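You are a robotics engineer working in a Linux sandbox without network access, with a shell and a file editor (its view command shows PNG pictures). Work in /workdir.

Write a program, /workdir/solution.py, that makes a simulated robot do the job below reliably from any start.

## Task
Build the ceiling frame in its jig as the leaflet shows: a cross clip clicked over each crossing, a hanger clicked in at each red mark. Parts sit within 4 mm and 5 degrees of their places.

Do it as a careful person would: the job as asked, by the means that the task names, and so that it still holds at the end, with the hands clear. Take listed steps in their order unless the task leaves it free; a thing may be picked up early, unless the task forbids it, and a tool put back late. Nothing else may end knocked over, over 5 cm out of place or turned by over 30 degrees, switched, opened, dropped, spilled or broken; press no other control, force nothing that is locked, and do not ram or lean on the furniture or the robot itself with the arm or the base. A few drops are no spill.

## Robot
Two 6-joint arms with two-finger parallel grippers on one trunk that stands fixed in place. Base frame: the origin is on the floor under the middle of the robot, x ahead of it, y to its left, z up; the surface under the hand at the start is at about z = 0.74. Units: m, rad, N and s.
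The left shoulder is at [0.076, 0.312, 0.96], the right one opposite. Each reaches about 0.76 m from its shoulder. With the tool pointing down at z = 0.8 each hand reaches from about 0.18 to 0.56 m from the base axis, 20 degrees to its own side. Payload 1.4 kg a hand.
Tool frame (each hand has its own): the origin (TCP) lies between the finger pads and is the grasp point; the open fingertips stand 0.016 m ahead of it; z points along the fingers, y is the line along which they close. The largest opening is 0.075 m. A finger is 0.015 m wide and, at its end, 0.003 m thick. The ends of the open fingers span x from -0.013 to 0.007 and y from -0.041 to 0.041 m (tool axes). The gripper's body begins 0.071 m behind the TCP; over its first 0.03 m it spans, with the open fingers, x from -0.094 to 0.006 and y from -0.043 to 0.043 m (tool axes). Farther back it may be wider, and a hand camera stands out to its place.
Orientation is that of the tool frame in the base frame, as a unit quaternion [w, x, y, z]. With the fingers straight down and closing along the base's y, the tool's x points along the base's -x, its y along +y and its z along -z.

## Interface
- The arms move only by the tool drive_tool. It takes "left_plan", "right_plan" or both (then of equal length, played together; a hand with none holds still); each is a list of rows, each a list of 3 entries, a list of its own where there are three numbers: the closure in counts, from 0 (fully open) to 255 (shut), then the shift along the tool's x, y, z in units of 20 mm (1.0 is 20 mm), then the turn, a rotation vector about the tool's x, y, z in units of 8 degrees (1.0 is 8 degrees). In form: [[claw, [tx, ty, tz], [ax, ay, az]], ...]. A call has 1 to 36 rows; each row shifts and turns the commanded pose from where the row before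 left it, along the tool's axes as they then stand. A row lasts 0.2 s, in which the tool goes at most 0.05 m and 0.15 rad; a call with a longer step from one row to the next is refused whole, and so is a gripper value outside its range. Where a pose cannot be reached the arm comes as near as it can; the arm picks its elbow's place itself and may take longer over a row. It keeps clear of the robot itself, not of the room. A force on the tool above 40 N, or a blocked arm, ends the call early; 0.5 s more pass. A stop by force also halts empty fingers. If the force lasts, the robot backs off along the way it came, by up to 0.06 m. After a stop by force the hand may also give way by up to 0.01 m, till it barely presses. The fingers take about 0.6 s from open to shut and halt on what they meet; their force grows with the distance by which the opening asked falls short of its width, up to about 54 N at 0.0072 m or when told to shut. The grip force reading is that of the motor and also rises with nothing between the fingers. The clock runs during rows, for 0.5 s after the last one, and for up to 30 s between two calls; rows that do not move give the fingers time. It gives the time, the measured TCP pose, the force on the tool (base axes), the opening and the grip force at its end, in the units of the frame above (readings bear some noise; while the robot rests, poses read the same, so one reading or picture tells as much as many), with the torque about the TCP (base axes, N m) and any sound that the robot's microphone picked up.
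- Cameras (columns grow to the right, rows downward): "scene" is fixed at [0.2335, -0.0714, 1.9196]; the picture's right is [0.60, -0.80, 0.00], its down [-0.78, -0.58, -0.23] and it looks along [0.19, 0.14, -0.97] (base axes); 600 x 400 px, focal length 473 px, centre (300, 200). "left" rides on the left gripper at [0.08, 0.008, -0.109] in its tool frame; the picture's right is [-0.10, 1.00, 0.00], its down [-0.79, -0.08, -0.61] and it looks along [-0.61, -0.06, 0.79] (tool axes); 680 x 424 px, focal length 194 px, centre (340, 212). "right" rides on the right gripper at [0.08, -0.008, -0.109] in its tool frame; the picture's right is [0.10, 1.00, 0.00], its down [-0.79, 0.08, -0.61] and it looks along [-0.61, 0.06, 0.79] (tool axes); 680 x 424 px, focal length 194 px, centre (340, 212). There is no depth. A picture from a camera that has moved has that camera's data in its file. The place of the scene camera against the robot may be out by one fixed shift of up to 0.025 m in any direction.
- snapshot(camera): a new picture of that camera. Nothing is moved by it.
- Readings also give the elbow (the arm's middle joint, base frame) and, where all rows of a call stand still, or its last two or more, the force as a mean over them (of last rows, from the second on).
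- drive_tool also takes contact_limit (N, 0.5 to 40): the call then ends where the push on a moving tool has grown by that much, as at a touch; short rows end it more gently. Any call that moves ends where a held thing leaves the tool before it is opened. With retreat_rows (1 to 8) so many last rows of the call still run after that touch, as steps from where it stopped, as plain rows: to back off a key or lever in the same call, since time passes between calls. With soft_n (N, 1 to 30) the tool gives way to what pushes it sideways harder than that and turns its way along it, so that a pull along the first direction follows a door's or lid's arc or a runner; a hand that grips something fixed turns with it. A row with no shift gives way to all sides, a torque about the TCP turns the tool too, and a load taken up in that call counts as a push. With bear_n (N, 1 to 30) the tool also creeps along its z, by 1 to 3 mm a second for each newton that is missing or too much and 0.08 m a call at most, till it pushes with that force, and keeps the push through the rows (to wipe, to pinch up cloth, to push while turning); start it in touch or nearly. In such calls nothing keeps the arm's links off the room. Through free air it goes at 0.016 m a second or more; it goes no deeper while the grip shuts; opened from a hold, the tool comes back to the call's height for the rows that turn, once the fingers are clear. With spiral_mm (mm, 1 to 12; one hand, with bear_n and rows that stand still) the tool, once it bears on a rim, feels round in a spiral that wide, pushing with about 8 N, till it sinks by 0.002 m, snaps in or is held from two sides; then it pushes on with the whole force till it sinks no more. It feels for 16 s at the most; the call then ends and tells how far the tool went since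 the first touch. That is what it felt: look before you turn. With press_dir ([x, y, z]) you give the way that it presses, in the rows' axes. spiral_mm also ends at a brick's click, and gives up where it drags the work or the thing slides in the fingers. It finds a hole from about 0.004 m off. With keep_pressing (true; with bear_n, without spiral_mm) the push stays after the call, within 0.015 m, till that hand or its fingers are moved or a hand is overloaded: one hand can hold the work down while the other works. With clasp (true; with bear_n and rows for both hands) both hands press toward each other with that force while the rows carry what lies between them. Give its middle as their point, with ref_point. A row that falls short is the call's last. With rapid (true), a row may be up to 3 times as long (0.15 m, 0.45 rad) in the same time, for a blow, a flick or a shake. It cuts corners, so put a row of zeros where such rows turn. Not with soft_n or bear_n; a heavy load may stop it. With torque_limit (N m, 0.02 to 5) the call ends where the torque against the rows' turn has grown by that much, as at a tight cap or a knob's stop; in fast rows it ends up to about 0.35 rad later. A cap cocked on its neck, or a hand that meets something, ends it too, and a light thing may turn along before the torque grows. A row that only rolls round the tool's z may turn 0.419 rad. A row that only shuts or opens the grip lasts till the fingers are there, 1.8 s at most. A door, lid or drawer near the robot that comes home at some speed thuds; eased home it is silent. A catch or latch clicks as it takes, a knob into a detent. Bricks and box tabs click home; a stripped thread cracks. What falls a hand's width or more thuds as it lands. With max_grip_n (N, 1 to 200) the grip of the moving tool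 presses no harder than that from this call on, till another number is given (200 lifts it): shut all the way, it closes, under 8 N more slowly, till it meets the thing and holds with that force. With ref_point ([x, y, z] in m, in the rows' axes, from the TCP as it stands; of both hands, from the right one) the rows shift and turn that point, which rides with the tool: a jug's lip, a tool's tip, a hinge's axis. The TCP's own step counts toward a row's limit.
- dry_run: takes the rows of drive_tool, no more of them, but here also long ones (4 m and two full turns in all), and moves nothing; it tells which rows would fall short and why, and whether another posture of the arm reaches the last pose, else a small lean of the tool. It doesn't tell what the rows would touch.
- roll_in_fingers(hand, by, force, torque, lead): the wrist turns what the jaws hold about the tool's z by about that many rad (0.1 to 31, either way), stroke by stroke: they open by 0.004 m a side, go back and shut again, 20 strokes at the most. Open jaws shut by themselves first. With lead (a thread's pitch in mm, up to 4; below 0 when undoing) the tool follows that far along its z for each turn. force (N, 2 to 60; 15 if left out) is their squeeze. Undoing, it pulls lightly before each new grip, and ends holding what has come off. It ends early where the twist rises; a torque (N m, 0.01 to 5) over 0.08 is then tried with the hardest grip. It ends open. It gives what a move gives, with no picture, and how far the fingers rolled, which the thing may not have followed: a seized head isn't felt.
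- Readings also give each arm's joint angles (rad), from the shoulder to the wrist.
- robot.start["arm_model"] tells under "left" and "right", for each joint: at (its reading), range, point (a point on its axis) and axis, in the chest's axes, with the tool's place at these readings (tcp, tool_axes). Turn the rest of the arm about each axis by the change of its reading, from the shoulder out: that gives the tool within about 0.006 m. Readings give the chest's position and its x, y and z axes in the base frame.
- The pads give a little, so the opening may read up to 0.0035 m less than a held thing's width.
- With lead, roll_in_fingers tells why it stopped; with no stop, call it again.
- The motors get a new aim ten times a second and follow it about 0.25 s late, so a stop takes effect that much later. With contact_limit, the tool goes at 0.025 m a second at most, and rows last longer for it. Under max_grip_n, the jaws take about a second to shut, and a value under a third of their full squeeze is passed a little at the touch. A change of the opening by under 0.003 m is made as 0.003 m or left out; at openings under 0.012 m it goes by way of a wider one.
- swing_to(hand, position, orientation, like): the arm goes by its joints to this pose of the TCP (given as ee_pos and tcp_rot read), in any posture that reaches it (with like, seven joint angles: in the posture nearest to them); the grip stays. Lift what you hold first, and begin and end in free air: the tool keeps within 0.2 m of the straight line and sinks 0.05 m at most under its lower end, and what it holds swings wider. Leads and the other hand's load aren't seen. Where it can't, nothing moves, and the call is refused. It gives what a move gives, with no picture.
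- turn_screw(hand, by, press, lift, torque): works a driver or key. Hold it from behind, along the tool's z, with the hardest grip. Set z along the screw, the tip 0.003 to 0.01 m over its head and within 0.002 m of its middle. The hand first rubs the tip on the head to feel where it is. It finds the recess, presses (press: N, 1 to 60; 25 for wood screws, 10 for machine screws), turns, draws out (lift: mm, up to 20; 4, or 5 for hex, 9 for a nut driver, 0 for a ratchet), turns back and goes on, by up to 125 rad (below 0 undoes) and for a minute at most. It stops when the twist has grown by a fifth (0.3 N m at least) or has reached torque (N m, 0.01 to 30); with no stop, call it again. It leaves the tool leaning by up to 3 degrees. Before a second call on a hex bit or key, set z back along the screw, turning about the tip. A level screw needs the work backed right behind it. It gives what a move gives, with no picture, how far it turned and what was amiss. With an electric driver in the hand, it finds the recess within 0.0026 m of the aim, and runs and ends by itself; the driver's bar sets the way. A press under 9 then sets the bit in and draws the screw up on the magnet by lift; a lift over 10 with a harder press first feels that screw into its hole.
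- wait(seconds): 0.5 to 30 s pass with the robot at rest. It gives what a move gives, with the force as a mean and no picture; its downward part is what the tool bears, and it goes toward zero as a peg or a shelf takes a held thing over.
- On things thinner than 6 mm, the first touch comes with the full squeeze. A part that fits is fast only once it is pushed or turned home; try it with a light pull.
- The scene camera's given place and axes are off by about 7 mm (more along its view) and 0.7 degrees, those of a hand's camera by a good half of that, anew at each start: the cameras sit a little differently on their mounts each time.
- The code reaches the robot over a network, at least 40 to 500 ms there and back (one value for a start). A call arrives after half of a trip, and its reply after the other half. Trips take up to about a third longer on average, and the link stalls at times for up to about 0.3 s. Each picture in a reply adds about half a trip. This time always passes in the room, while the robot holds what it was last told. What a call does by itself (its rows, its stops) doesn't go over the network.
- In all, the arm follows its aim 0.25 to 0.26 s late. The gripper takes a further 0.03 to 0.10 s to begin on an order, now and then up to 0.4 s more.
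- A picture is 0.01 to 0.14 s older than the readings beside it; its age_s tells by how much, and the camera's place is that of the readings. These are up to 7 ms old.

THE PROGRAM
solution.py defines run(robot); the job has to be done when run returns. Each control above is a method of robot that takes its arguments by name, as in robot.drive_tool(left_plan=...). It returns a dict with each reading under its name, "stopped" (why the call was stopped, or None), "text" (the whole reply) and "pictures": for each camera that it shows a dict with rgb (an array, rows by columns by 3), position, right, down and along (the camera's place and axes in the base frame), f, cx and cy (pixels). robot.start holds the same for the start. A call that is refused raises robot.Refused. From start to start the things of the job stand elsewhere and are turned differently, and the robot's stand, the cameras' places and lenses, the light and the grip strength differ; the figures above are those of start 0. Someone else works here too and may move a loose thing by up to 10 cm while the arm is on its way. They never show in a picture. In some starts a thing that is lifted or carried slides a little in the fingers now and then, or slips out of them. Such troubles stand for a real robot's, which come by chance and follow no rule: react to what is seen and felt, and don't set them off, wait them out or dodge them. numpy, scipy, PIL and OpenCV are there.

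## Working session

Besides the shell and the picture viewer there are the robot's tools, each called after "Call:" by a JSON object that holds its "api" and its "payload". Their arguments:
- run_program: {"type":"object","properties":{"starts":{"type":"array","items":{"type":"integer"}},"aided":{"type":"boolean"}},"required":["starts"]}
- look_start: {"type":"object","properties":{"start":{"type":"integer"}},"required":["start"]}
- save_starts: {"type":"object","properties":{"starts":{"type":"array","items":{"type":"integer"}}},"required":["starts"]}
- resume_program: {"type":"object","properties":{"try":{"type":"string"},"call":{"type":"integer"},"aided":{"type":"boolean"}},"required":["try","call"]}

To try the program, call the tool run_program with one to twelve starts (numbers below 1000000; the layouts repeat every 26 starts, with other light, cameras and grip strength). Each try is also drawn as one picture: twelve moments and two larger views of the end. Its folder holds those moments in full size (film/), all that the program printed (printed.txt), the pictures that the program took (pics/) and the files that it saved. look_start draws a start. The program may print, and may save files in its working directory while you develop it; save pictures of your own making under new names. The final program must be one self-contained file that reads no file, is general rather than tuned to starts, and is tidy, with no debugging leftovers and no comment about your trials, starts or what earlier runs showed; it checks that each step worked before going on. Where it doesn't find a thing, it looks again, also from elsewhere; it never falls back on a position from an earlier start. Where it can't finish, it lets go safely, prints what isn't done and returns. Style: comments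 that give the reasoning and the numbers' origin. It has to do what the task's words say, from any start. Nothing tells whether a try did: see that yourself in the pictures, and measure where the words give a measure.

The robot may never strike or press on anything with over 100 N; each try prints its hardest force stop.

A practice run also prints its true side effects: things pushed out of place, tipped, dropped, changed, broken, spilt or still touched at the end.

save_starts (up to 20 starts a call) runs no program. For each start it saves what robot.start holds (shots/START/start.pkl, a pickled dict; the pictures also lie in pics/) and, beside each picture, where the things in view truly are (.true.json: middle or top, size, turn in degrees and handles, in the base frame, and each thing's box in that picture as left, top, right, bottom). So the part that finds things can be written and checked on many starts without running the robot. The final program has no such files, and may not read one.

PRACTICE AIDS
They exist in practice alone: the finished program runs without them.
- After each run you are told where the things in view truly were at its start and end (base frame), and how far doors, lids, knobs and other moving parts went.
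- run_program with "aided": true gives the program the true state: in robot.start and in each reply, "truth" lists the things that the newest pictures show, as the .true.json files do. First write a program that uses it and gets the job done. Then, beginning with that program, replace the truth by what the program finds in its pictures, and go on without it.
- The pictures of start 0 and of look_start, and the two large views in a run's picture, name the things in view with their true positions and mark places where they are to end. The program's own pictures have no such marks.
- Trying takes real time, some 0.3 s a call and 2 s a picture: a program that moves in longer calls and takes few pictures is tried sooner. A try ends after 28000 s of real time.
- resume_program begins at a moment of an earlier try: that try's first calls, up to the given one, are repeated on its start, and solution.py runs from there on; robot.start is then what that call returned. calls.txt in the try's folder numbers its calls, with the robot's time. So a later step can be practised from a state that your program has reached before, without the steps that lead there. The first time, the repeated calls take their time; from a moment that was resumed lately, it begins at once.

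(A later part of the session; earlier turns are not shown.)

View /workdir/v/a.png

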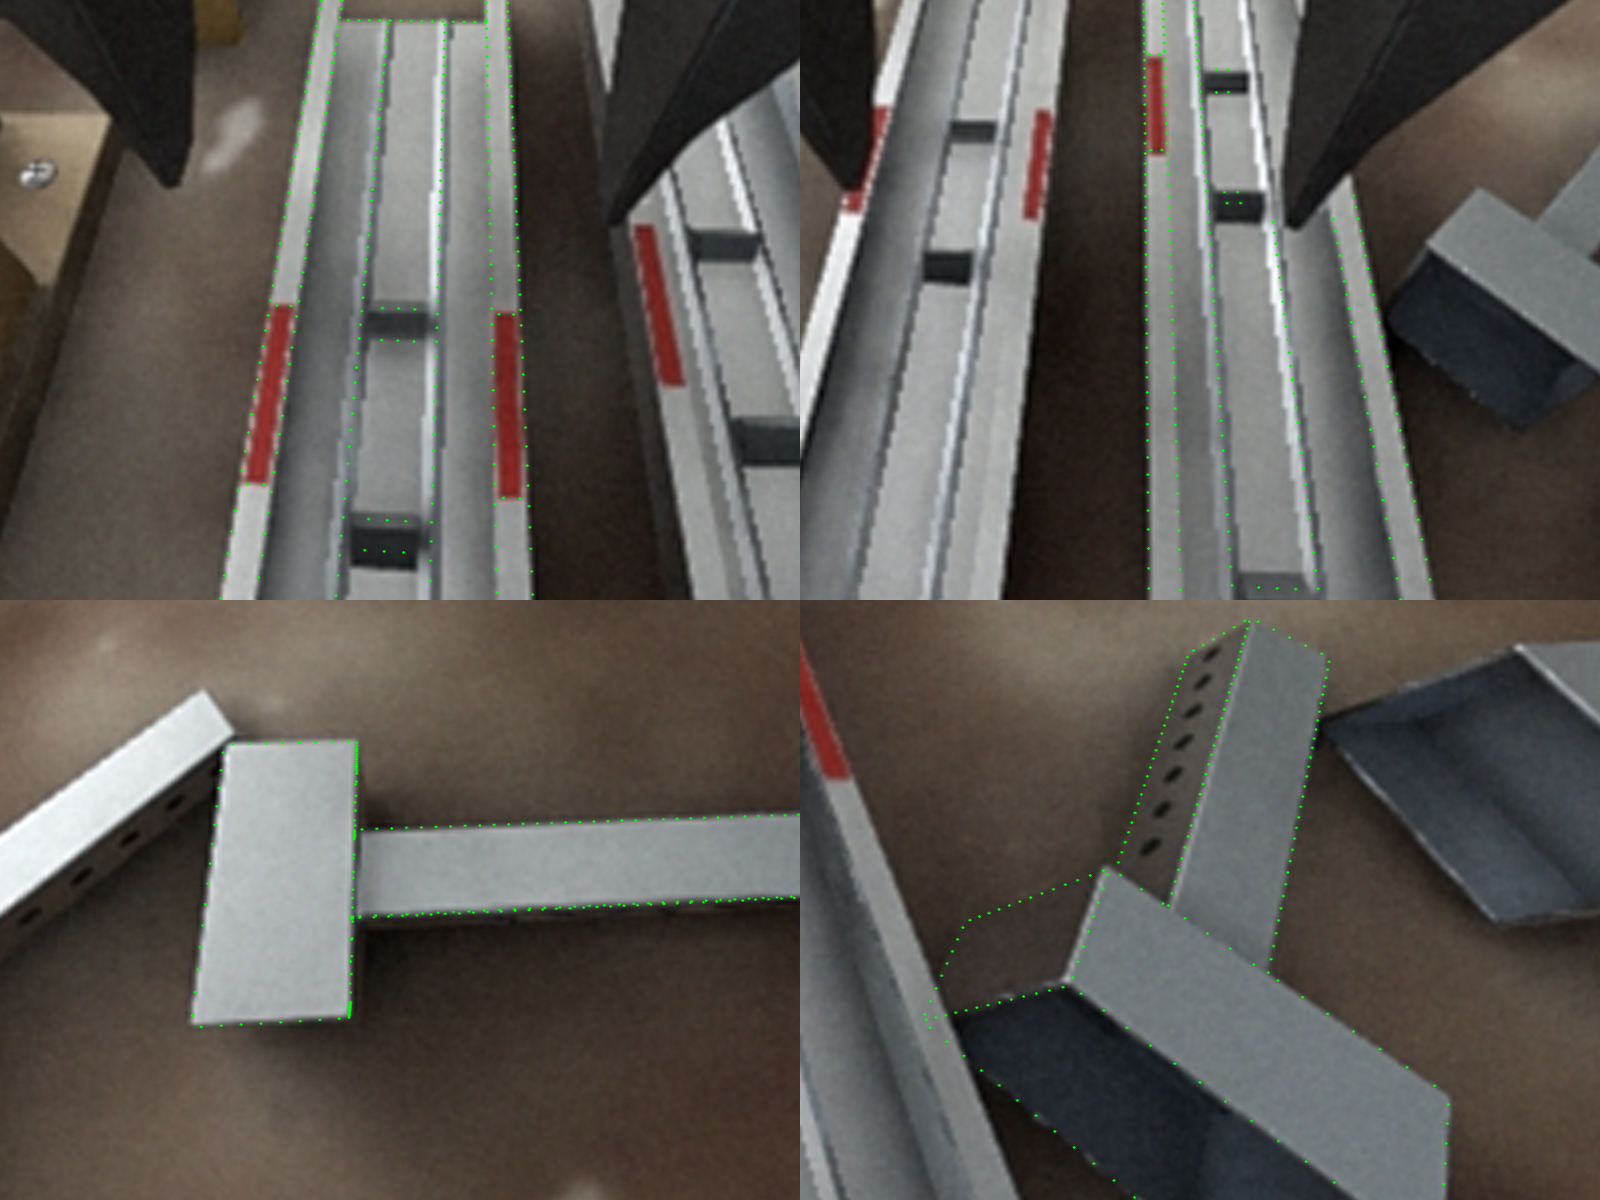

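```bash
cd /workdir; ls -la . dev runs; wc -l dev/*.py; cat dev/xlib.py; cat dev/vis.py
```

```text
.:
total 36
drwxr-xr-x  8 agent agent 4096 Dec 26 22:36 .
drwxr-xr-x 22 root  root  4096 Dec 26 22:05 ..
drwxr-xr-x  3 agent agent 4096 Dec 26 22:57 dev
drwxr-xr-x  2 agent agent 4096 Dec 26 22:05 pics
drwxr-xr-x  6 agent agent 4096 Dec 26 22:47 runs
drwxr-xr-x 28 agent agent 4096 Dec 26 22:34 shots
-rw-r--r--  1 agent agent 2466 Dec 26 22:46 solution.py
drwxr-xr-x  3 agent agent 4096 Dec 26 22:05 start0
drwxr-xr-x  2 agent agent 4096 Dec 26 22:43 v

dev:
total 68
drwxr-xr-x 3 agent agent 4096 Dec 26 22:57 .
drwxr-xr-x 8 agent agent 4096 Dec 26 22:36 ..
drwxr-xr-x 2 agent agent 4096 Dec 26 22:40 __pycache__
-rw-r--r-- 1 agent agent 1794 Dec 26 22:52 armcal.py
-rw-r--r-- 1 agent agent 3759 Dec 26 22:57 ba2.py
-rw-r--r-- 1 agent agent 2094 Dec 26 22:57 ba3.py
-rw-r--r-- 1 agent agent 1900 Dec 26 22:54 finger.py
-rw-r--r-- 1 agent agent 3362 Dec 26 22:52 jig7.pkl
-rw-r--r-- 1 agent agent 2172 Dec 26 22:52 jigba.py
-rw-r--r-- 1 agent agent 2771 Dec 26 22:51 jigfit.py
-rw-r--r-- 1 agent agent 3165 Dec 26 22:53 partba.py
-rw-r--r-- 1 agent agent  942 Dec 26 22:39 reach.py
-rw-r--r-- 1 agent agent  961 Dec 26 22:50 rect.py
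-rw-r--r-- 1 agent agent  773 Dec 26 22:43 show.py
-rw-r--r-- 1 agent agent 4049 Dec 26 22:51 vis.py
-rw-r--r-- 1 agent agent 4794 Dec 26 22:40 xlib.py

runs:
total 24
drwxr-xr-x 6 agent agent 4096 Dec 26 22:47 .
drwxr-xr-x 8 agent agent 4096 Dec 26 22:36 ..
drwxr-xr-x 3 agent agent 4096 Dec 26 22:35 003_start1
drwxr-xr-x 4 agent agent 4096 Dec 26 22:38 004_start7
drwxr-xr-x 4 agent agent 4096 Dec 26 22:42 005_start22
drwxr-xr-x 4 agent agent 4096 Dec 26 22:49 006_start7
   34 dev/armcal.py
   61 dev/ba2.py
   36 dev/ba3.py
   28 dev/finger.py
   37 dev/jigba.py
   55 dev/jigfit.py
   51 dev/partba.py
   18 dev/reach.py
   17 dev/rect.py
   15 dev/show.py
   81 dev/vis.py
   95 dev/xlib.py
  528 total
import numpy as np, pickle, math
from scipy.spatial.transform import Rotation as Rot
np.set_printoptions(precision=4, suppress=True, linewidth=160)
def q2R(q): return Rot.from_quat([q[1],q[2],q[3],q[0]]).as_matrix()
def R2q(R):
    x,y,z,w=Rot.from_matrix(R).as_quat(); return [float(w),float(x),float(y),float(z)]
def rz(a): return Rot.from_rotvec([0,0,a]).as_matrix()
def ry(a): return Rot.from_rotvec([0,a,0]).as_matrix()
def rx(a): return Rot.from_rotvec([a,0,0]).as_matrix()
DOWN=np.diag([-1.,1,-1])
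def tool(yaw=0,pitch=0,roll=0):
    return rz(math.radians(yaw))@ry(-math.radians(pitch))@rx(math.radians(roll))@DOWN
class X:
    def __init__(s,robot):
        s.r=robot; s.last=robot.start; s.log=[]
        s.cmd={h:s.pose(h) for h in('left','right')}
        s.claw={'left':0,'right':0}
    def pose(s,h): return np.array(s.last[h+'_ee_pos']),q2R(s.last[h+'_tcp_rot'])
    def rows(s,h,p,R,step=0.03,ang=0.12,frm=None):
        p0,R0=frm or s.cmd[h]
        rv=Rot.from_matrix(R0.T@R).as_rotvec()
        n=max(1,int(np.ceil(max(np.linalg.norm(p-p0)/step,np.linalg.norm(rv)/ang))))
        rows=[];Rc=R0
        for i in range(n):
            rows.append([s.claw[h],(Rc.T@(p-p0)/n/0.02).tolist(),(rv/n/math.radians(8)).tolist()])
            Rc=Rc@Rot.from_rotvec(rv/n).as_matrix()
        return rows
    def go(s,h,p,R=None,step=0.03,ang=0.12,**kw):
        p=np.array(p,float); R=s.cmd[h][1] if R is None else R
        rows=s.rows(h,p,R,step,ang)
        while rows:
            s.last=s.r.drive_tool(**{h+'_plan':rows[:36]},**kw); rows=rows[36:]
        s.cmd[h]=(p,R); s.report(h)
        return s.last
    def report(s,h):
        pm,Rm=s.pose(h); p,R=s.cmd[h]
        print(h,'t',s.last['t'],'cmd',p,'err mm',(pm-p)*1000,'deg',np.degrees(Rot.from_matrix(Rm@R.T).as_rotvec()),'F',s.last[h+'_force'],'q',s.last[h+'_joint angles'],'op',s.last[h+'_opening'],s.last['stopped'],list(s.last.get('pictures',{})))
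    def grip(s,h,c,**kw):
        s.claw[h]=c
        s.last=s.r.drive_tool(**{h+'_plan':[[c,[0,0,0],[0,0,0]]]},**kw); s.report(h)
    def snap(s,c,tag=''):
        o=s.r.snapshot(camera=c); s.log.append((tag,c,o,dict(s.last,pictures=None))); return o
    def save(s,name='log.pkl'): pickle.dump(s.log,open(name,'wb'))

J=[0,1,3,4,5,6]
def rod(a,t):
    x,y,z=a; K=np.array([[0,-z,y],[z,0,-x],[-y,x,0]])
    return np.eye(3)+math.sin(t)*K+(1-math.cos(t))*K@K
class Kin:
    def __init__(s,start,h):
        m=start['arm_model'][h]; C=np.array(start['chest axes']).T; c=np.array(start['chest position'])
        s.at=np.array(m['at'])[J]; s.lim=np.array(m['range'])[J]
        s.pt=np.array(m['point'])[J]@C.T+c; s.ax=np.array(m['axis'])[J]@C.T; s.ax/=np.linalg.norm(s.ax,axis=1)[:,None]
        s.p=C@np.array(m['tcp'])+c; s.R=Rot.from_matrix(C@np.array(m['tool_axes']).T).as_matrix()
    def fk(s,q,full=False):
        R=np.eye(3);t=np.zeros(3);P=[];A=[]
        for i in range(6):
            P.append(R@s.pt[i]+t);A.append(R@s.ax[i])
            Ri=rod(s.ax[i],q[i]-s.at[i]); t=t+R@(s.pt[i]-Ri@s.pt[i]); R=R@Ri
        p=R@s.p+t
        if full: return p,R@s.R,np.array(P),np.array(A)
        return p,R@s.R
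    def ik(s,p,R,q=None,margin=0.03):
        q=np.array(s.at if q is None else q,float)
        for it in range(60):
            pc,Rc,P,A=s.fk(q,True)
            e=np.r_[p-pc,0.3*Rot.from_matrix(R@Rc.T).as_rotvec()]
            if np.linalg.norm(e)<2e-5: break
            Jm=np.vstack([np.cross(A,pc-P).T,0.3*A.T])
            dq=Jm.T@np.linalg.solve(Jm@Jm.T+1e-4*np.eye(6),e)
            dq*=min(1,0.4/np.abs(dq).max())
            lo=s.lim[:,0]+margin; lo[2]=max(lo[2],0.33)
            q=np.clip(q+dq,lo,s.lim[:,1]-margin)
        return q,np.linalg.norm(e)

class Y(X):
    def __init__(s,robot):
        X.__init__(s,robot); s.K={h:Kin(robot.start,h) for h in('left','right')}
    def q(s,h): return np.array(s.last[h+'_joint angles'])[J]
    def mv(s,h,p,R,step=0.03,ang=0.12,**kw):
        "joint-space interpolation from the measured pose"
        K=s.K[h]; p=np.array(p,float); q0=s.q(h)
        q1,e=K.ik(p,R,q0)
        if e>1e-3: print('UNREACHABLE',h,p,e,q1); return None
        n=max(1,int(np.ceil(np.abs(q1-q0).max()/0.08)))
        while True:
            pts=[K.fk(q0+(q1-q0)*i/n) for i in range(n+1)]
            rows=[[s.claw[h],(a[1].T@(b[0]-a[0])/0.02).tolist(),(Rot.from_matrix(a[1].T@b[1]).as_rotvec()/math.radians(8)).tolist()] for a,b in zip(pts,pts[1:])]
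            if max(np.linalg.norm(r[1]) for r in rows)*0.02<=step and max(np.linalg.norm(r[2]) for r in rows)*math.radians(8)<=ang: break
            n+=1
        while rows:
            s.last=s.r.drive_tool(**{h+'_plan':rows[:36]},**kw); rows=rows[36:]
        s.cmd[h]=(p,R); s.report(h); return s.last
    def view(s,h,p,R,tag=''):
        if s.mv(h,p,R): s.snap(h,tag)
import math, numpy as np, cv2
from scipy.spatial.transform import Rotation
np.set_printoptions(precision=4, suppress=True, linewidth=170)
MM=1e-3
def rot(v):
    a=math.sqrt(v[0]**2+v[1]**2+v[2]**2)
    if a<1e-12: return np.eye(3)
    x,y,z=v[0]/a,v[1]/a,v[2]/a
    K=np.array([[0,-z,y],[z,0,-x],[-y,x,0]])
    return np.eye(3)+math.sin(a)*K+(1-math.cos(a))*K@K
def rotvec(R): return Rotation.from_matrix(R).as_rotvec()
def pose(p=(0,0,0),R=None):
    T=np.eye(4);T[:3,3]=p
    if R is not None: T[:3,:3]=R
    return T
def inv(T): return pose(-T[:3,:3].T@T[:3,3],T[:3,:3].T)
def ap(T,P): return P@T[:3,:3].T+T[:3,3]
def flat(x,y,z,yaw): return pose((x,y,z),rot((0,0,yaw)))
def nudge(T,d): return pose(T[:3,3]+d[:3],rot(d[3:])@T[:3,:3])
def diff(A,B): return np.r_[A[:3,3]-B[:3,3],rotvec(A[:3,:3]@B[:3,:3].T)]
def campose(p):
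    R=np.array([p['right'],p['down'],p['along']]).T
    return pose(p['position'],Rotation.from_matrix(R).as_matrix())
def box(x0,x1,y0,y1,z0,z1): return np.sort(np.array([[x0,y0,z0],[x1,y1,z1]],float),0)*MM
class Shape:
    def __init__(s,boxes,step,keep=None):
        s.boxes=np.array(boxes);P=[];D=[];I=[];N=[]
        eps=0.2*MM
        for k,(lo,hi) in enumerate(s.boxes):
            for a in range(3):
                b,c=(a+1)%3,(a+2)%3; L=hi[a]-lo[a]
                if L<2.5*MM: continue
                n=max(1,int(round(L/step))) if keep is None else keep.counts[(k,a)]
                if keep is None: s.__dict__.setdefault('counts',{})[(k,a)]=n
                for i in(0,1):
                    for j in(0,1):
                        p=np.zeros((n,3));p[:,a]=lo[a]+L*(np.arange(n)+.5)/n;p[:,b]=(lo,hi)[i][b];p[:,c]=(lo,hi)[j][c]
                        P.append(p);D.append(np.tile(np.eye(3)[a],(n,1)));I.append(np.full(n,len(I)))
        P,D,I=map(np.concatenate,(P,D,I))
        if keep is None:
            B,C=np.roll(D,1,1),np.roll(D,2,1)
            occ=sum(s.inside(P+eps*(i*B+j*C)).astype(int) for i in(-1,1) for j in(-1,1))
            s.sel=(occ%2==1)
        else: s.sel=keep.sel
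        s.P,s.D,s.I=P[s.sel],D[s.sel],I[s.sel]
    def inside(s,P): return ((P[:,None]>s.boxes[:,0])&(P[:,None]<s.boxes[:,1])).all(2).any(1)
    def hides(s,eye,P):
        d=P-eye; L=np.linalg.norm(d,axis=1); d=np.where(np.abs(d)<1e-9,1e-9,d)
        a=(s.boxes[:,0]+5e-5-eye)[None]/d[:,None];b=(s.boxes[:,1]-5e-5-eye)[None]/d[:,None]
        t0=np.minimum(a,b).max(2);t1=np.maximum(a,b).min(2)
        return ((t0<t1)&(t1>0)&(t0<1-0.3*MM/L[:,None])).any(1)
class Img:
    def __init__(s,p):
        s.p=p;s.f=p['f'];s.c=np.array([p['cx']-.5,p['cy']-.5]);s.h,s.w=p['rgb'].shape[:2]
        g=np.log(p['rgb'].astype(np.float32)+20)
        s.lab=np.dstack([g.mean(2),2*(g[...,0]-g[...,2]),2*(g[...,1]-(g[...,0]+g[...,2])/2)])
        s.lab=cv2.GaussianBlur(s.lab,(0,0),0.7)
    def px(s,Q): return s.c+s.f*Q[:,:2]/Q[:,2:]
    def profile(s,uv,n,k,ds=0.5):
        t=np.stack([-n[:,1],n[:,0]],1); S=np.arange(-k-ds,k+ds+1e-6,ds); acc=0
        for o in(-1.2,0,1.2):
            m=((uv+o*t)[:,None]+S[None,:,None]*n[:,None]).astype(np.float32)
            acc=acc+cv2.remap(s.lab,m[...,0],m[...,1],cv2.INTER_LINEAR,borderMode=cv2.BORDER_REPLICATE)
        g=(acc[:,2:]-acc[:,:-2])/(6*ds)
        return S[1:-1],np.linalg.norm(g,axis=2)
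def edges(im,Q,D):
    uv=im.px(Q); t=D[:,:2]-Q[:,:2]/Q[:,2:]*D[:,2:]; t/=np.linalg.norm(t,axis=1)[:,None]+1e-12
    n=np.stack([-t[:,1],t[:,0]],1)
    g=np.c_[n,-(n*Q[:,:2]).sum(1)/Q[:,2]]*(im.f/Q[:,2:])
    return uv,n,g
def peaks(S,G):
    pk=np.zeros_like(G); m=(G[:,1:-1]>=G[:,:-2])&(G[:,1:-1]>G[:,2:])
    pk[:,1:-1]=m*G[:,1:-1]**2/(G[:,1:-1]**2+0.04**2)
    off=np.zeros_like(G); den=G[:,:-2]-2*G[:,1:-1]+G[:,2:]
    off[:,1:-1]=np.where(m,0.5*(G[:,:-2]-G[:,2:])/np.minimum(den,-1e-9),0)*(S[1]-S[0])
    return S[None]+off,pk
def draw(im,sets,scale=2):
    o=cv2.resize(im.p['rgb'],None,fx=scale,fy=scale,interpolation=cv2.INTER_CUBIC)
    for uv,col in sets:
        for u in (uv+.5)*scale-.5: cv2.circle(o,(int(u[0]*16),int(u[1]*16)),12,col,-1,cv2.LINE_AA,4)
    return o
```

```bash
cd /workdir; cat dev/jigfit.py; cat dev/armcal.py; cat dev/finger.py; cat dev/show.py; cat solution.py
```

```text
import sys,pickle; sys.path.insert(0,'/workdir/dev')
from vis import *
from PIL import Image
PAR=dict(px=139.5,py=188,t0=10,ri=121.5,ro=137.5,rl=162,rz=22,pitch=125,sw=25,bw=12,bi=100,bz=22,ei=171.5,eo=187.5,ec=60,ew=25,ez=40,ki=156,kz=40)
def jig(p,keep=None):
    g=type('o',(),p);B=[box(-g.px,g.px,-g.py,g.py,0,g.t0)]
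    for s in(-1,1):
        B.append(box(s*g.ri,s*g.ro,-g.rl,g.rl,g.t0,g.rz))
        for c in(-1,0,1):
            for t in(-1,1): B.append(box(s*g.bi,s*g.ri,c*g.pitch+t*g.sw,c*g.pitch+t*(g.sw+g.bw),g.t0,g.bz))
        for c in(-1,1):
            B.append(box(c*g.ec-g.ew-g.bw,c*g.ec+g.ew+g.bw,s*g.ei,s*g.eo,g.t0,g.ez))
            for t in(-1,1): B.append(box(c*g.ec+t*g.ew,c*g.ec+t*(g.ew+g.bw),s*g.ki,s*g.ei,g.t0,g.kz))
    return Shape(B,5*MM,keep)
def gmask(im):
    v=cv2.GaussianBlur(im.p['rgb'].astype(np.float32),(0,0),1.5); m=((v.max(2)<95)&(v[...,0]-v[...,2]<8)).astype(np.uint8)
    m=cv2.morphologyEx(m,cv2.MORPH_OPEN,np.ones((5,5))); m[310:,220:460]=1
    return cv2.dilate(m,np.ones((9,9)))
def visible(im,sh,Tco):
    Q=ap(Tco,sh.P); ok=Q[:,2]>0.02; uv=im.px(np.where(ok[:,None],Q,1))
    ok&=(uv[:,0]>4)&(uv[:,0]<im.w-5)&(uv[:,1]>4)&(uv[:,1]<im.h-5)
    i=np.nonzero(ok)[0]; i=i[~sh.hides(inv(Tco)[:3,3],sh.P[i])]
    if not hasattr(im,'mask'): im.mask=gmask(im)
    return i[im.mask[uv[i,1].astype(int),uv[i,0].astype(int)]==0]
def meas(im,sh,Tco,sig,i=None):
    i=visible(im,sh,Tco) if i is None else i
    Q=ap(Tco,sh.P[i]);uv,n,g=edges(im,Q,sh.D[i]@Tco[:3,:3].T)
    S,pk=peaks(*im.profile(uv,n,max(3,2.5*sig)))
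    w=pk*np.exp(-.5*(S/sig)**2); W=w.sum(1)
    r=(w*S).sum(1)/(W+1e-9); wt=W/(W+0.15)
    return i,Q,g,r,wt,uv,w.max(1)
def fit(im,sh,Tco,sigs):
    for sig in sigs:
        i=visible(im,sh,Tco)
        if len(i)<30: return Tco,0
        for it in range(3):
            i,Q,g,r,wt,uv,sc=meas(im,sh,Tco,sig,i)
            Jm=np.c_[g,np.cross(Q,g)]
            d=np.linalg.solve(Jm.T@(Jm*wt[:,None])+np.diag([1e4]*3+[1e3]*3),Jm.T@(wt*r))
            Tco=pose(d[:3],rot(d[3:]))@Tco
    return Tco,sc.mean()
if __name__=='__main__':
    L=pickle.load(open('runs/006_start7/log.pkl','rb')); sh=jig(PAR); Tj=flat(0.403,0.165,0.74,0)
    out={};rng=np.random.default_rng(0)
    for k,(tag,cam,o,st) in enumerate(L):
        if k>22 or k in(13,15,16): continue
        im=Img(o['pictures'][cam]); T0=inv(campose(im.p))@Tj
        best=(None,-1)
        for t in range(25):
            d=rng.normal(size=6)*np.r_[[.005]*3,[.035]*3]*(t>0)
            T,sc=fit(im,sh,pose(d[:3],rot(d[3:]))@T0,[8,5,3,1.5,1])
            if sc>best[1]: best=(T,sc)
        T,sc=best; out[k]=T
        e=diff(Tj@inv(T),campose(im.p)); print(k,cam,'%.2f'%sc,e[:3]*1000,np.degrees(e[3:]),flush=True)
    pickle.dump(out,open('dev/jig7.pkl','wb'))
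import sys,pickle; sys.path.insert(0,'/workdir/dev')
from vis import *
import xlib
from scipy.optimize import least_squares
start=pickle.load(open('shots/7/start.pkl','rb'))
L=pickle.load(open('runs/006_start7/log.pkl','rb')); Ts=pickle.load(open('dev/jig7.pkl','rb'))
K={h:xlib.Kin(start,h) for h in('left','right')}
D=[]
for k,T in Ts.items():
    tag,cam,o,st=L[k]; q=np.array(st[cam+'_joint angles'])[xlib.J]
    Tt=pose(st[cam+'_ee_pos'],xlib.q2R(st[cam+'_tcp_rot'])); C=campose(o['pictures'][cam])
    p,R,P,A=K[cam].fk(q,True)
    M=inv(Tt)@C
    print(k,cam,q,'fk-read',diff(pose(p,R),Tt)*1000,'mount',M[:3,3]*1000)
    # gravity torque: masses at elbow, wrist, hand
    ms=[(1.0,(P[1]+P[2])/2,1),(1.2,(P[2]+P[3])/2,2),(0.4,P[4],3),(0.9,p+R@[-.04,0,-.11],5)]
    tau=np.array([sum(np.cross(c-P[j],[0,0,-9.81*m])@A[j] for m,c,l in ms if l>=j) for j in range(6)])
    D.append((cam,P,A,tau,C,T,k))
def model(x,d,mode):
    cam,P,A,tau,C,T,k=d; o=6+(0 if cam=='left' else 18)
    dq=x[o:o+6]+(x[o+12:o+18]*tau if mode>0 else 0)
    E=np.eye(4)
    for j in range(6): E=E@pose(P[j])@pose(R=rot(A[j]*dq[j]))@pose(-P[j])
    return E@C@pose(x[o+6:o+9],rot(x[o+9:o+12]))
for mode in(0,1):
    def res(x,show=False):
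        Tj=flat(0.385+x[0],0.171+x[1],0.74+x[2],x[3]); r=[]
        for d in D:
            e=diff(Tj@inv(d[5]),model(x,d,mode)); r.append(e/np.r_[[.001]*3,[.003]*3])
            if show: print(d[6],d[0],e[:3]*1000,np.degrees(e[3:]),d[3])
        pr=np.r_[[.02,.02,.001,.05,1,1],np.tile(np.r_[[.04]*6,[.002]*3,[.004]*3,[.01]*6],2)]
        return np.r_[np.concatenate(r),x/pr]
    x=least_squares(res,np.zeros(42)).x; res(x,True); print(x[:4]);
    for o in(6,24): print('dq',np.degrees(x[o:o+6]),'mount',x[o+6:o+9]*1000,np.degrees(x[o+9:o+12]),'sag',np.degrees(x[o+12:o+18]))
import sys,pickle; sys.path.insert(0,'/workdir/dev')
from vis import *
import xlib
from PIL import Image
from scipy.optimize import least_squares
Rm=np.array([[-0.0974,0.9952,0.0],[-0.7873,-0.077,-0.6118],[-0.6089,-0.0597,0.791]]).T
Rm=Rotation.from_matrix(Rm).as_matrix()
def mount(h):
    M=pose((0.08,0.008,-0.1095),Rm)
    if h=='right': M=np.diag([1,-1,1,1.])@M@np.diag([-1,1,1,1.])
    return M
def pj(P,M=mount('left')):
    Q=ap(inv(M),np.atleast_2d(P)); return (np.array([340,212])+194*Q[:,:2]/Q[:,2:])[0]
if __name__=='__main__':
  for nm,s,a,b in[('tipA',-1,(285,198),(310,195.5)),('cornerA',-1,(197,296),(237,294)),('innerA',-1,(238,295),(281,293)),('kneeA',-1,(206,281),(247,277)),('tipB',1,(390,188.5),(364,190.5)),('cornerB',1,(493,298),(444,301)),('k1B',1,(407,210),(377,212)),('k2B',1,(470,268),(428,267)),('notchA',-1,(247.5,278),(287,276))]:
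    f=lambda x:np.r_[pj((x+[0,s*37.45,0])*MM)-a,pj((x+[0,s*18.5,0])*MM)-b]
    r=least_squares(f,np.zeros(3)); print(nm,r.x,r.fun)
  # back edge: rays cut with the inner face
  M=mount('left')
  for s,w,uvs in[(-1,37.45,[(289,202),(290,210),(291,250),(290,318)]),(1,37.45,[(387,192),(387.5,200),(391,232),(399,289)])]:
    for uv in uvs:
        d=M[:3,:3]@[(uv[0]-340)/194,(uv[1]-212)/194,1]; t=(s*w*MM-M[1,3])/d[1]; print(s,uv,(M[:3,3]+t*d)*1000)
  for s,uvs in[(-1,[(283,199),(276,210),(267,222),(248,240),(228,260),(206,281),(197,296),(238,295)]),(1,[(392,189),(400,200),(407,210),(418,220),(440,239),(458,252),(470,268),(485,287),(493,298),(438,287)])]:
    for uv in uvs:
        d=M[:3,:3]@[(uv[0]-340)/194,(uv[1]-212)/194,1]; t=(0.0065-M[0,3])/d[0]; print(s,uv,(M[:3,3]+t*d)*1000-[0,s*37.45,0])
  L=pickle.load(open('runs/006_start7/log.pkl','rb'))
  for tag,cam,o,st in L[:23]:
    Tt=pose(st[cam+'_ee_pos'],xlib.q2R(st[cam+'_tcp_rot'])); e=diff(campose(o['pictures'][cam]),Tt@mount(cam)); print(cam,e[:3]*1000,np.degrees(e[3:]))
import sys,pickle,numpy as np
from PIL import Image, ImageDraw
# show.py log idx[:x0,y0,x1,y1] ... ; pictures turned by 180 deg
L=pickle.load(open(sys.argv[1],'rb')); ims=[]
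for a in sys.argv[2:]:
    i,*c=a.split(':'); tag,cam,o,st=L[int(i)]
    im=Image.fromarray(o['pictures'][cam]['rgb']).rotate(180)
    if c: im=im.crop([int(v) for v in c[0].split(',')])
    n=len(sys.argv)-2
    W=1600 if n==1 else 900
    im=im.resize((W,int(im.height*W/im.width)),Image.LANCZOS); ImageDraw.Draw(im).text((4,4),a+' '+tag,fill=(255,255,0)); ims.append(im)
cols=1 if len(ims)==1 else 2; H=max(i.height for i in ims)
M=Image.new('RGB',(cols*ims[0].width,H*((len(ims)+cols-1)//cols)))
for k,im in enumerate(ims): M.paste(im,((k%cols)*im.width,(k//cols)*H))
M.save('/workdir/v/a.png')
import sys,os,time; sys.path.insert(0,'/workdir/dev')
from xlib import *
def run(robot):
    t0=time.time()
    x=Y(robot)
    x.mv('left',[0.35,0.2,0.9],tool())
    print('small steps')
    for d in [(0.001,0,0)]*8+[(-0.001,0,0)]*10+[(0,0,-0.001)]*8+[(0,0,0.001)]*10+[(0,0.001,0)]*6+[(0,-0.001,0)]*8:
        R=x.pose('left')[1]
        x.last=robot.drive_tool(left_plan=[[0,(R.T@np.array(d)/0.02).tolist(),[0,0,0]]])
        print(d,x.last['left_ee_pos'],x.last['left_joint angles'],x.last['left_force'])
    print('time',time.time()-t0)
    rng=np.random.default_rng(1)
    for p,R in [([0.42,0.19,0.95],tool(0,-10)),([0.35,0.19,0.86],tool(0,0)),([0.5,0.19,0.85],tool(0,10)),([0.42,0.31,0.83],tool(0,0)),([0.42,0.07,0.83],tool(0,0)),
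                ([0.42,0.1,0.84],tool(-90,0)),([0.42,0.0,0.85],tool(-90,20)),([0.42,0.3,0.84],tool(90,0)),([0.32,0.19,0.83],tool(-120,0)),([0.32,0.3,0.83],tool(100,0)),
                ([0.47,0.12,0.84],tool(-60,10)),([0.42,0.19,0.93],tool(-90,0)),([0.42,0.19,0.95],tool(0,-10)),([0.3,0.25,0.85],tool(0,0)),([0.48,0.3,0.81],tool(30,10))]:
        x.view('left',p,R,'jig')
    print('time',time.time()-t0)
    x.mv('left',[0.42,0.17,0.95],tool(0,0))
    x.view('right',[0.40,0.0,1.02],tool(70,40),'other')
    x.snap('left','other')
    x.mv('left',[0.42,0.17,0.95],tool(80,0)); x.snap('right','other')
    x.grip('left',255); x.snap('left','closed'); x.snap('right','other')
    x.grip('left',128); x.snap('left','half')
    x.grip('left',0)
    x.mv('left',[0.3,0.45,0.95],tool(0,0))
    for p,R in [([0.40,0.05,0.9],tool(30,0)),([0.40,0.12,0.86],tool(90,20)),([0.46,0.1,0.85],tool(60,30)),([0.33,0.1,0.84],tool(90,0)),([0.33,0.1,0.84],tool(140,0)),([0.46,0.05,0.84],tool(0,20)),([0.35,0.2,0.85],tool(90,30))]:
        x.view('right',p,R,'jig')
    x.grip('right',255); x.snap('right','closed')
    x.mv('right',[0.6,-0.3,0.95],tool(0,50))
    x.mv('right',[0.72,-0.45,0.88],tool(-10,75))
    print('camera contact test')
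    for i in range(10):
        R=x.pose('right')[1]
        x.last=robot.drive_tool(right_plan=[[255,(R.T@np.array([0,0,-0.005])/0.02).tolist(),[0,0,0]]]*2,contact_limit=10)
        p,R=x.pose('right'); print(p,'cam',p+R@[0.08,-0.008,-0.109],x.last['right_force'],x.last['right_torque'],x.last['stopped'])
        if x.last['stopped']: print(x.last['text']); break
    x.snap('right','low'); x.snap('scene','low')
    x.mv('right',[0.6,-0.3,0.95],tool(0,50))
    print('time',time.time()-t0)
    x.save()
```

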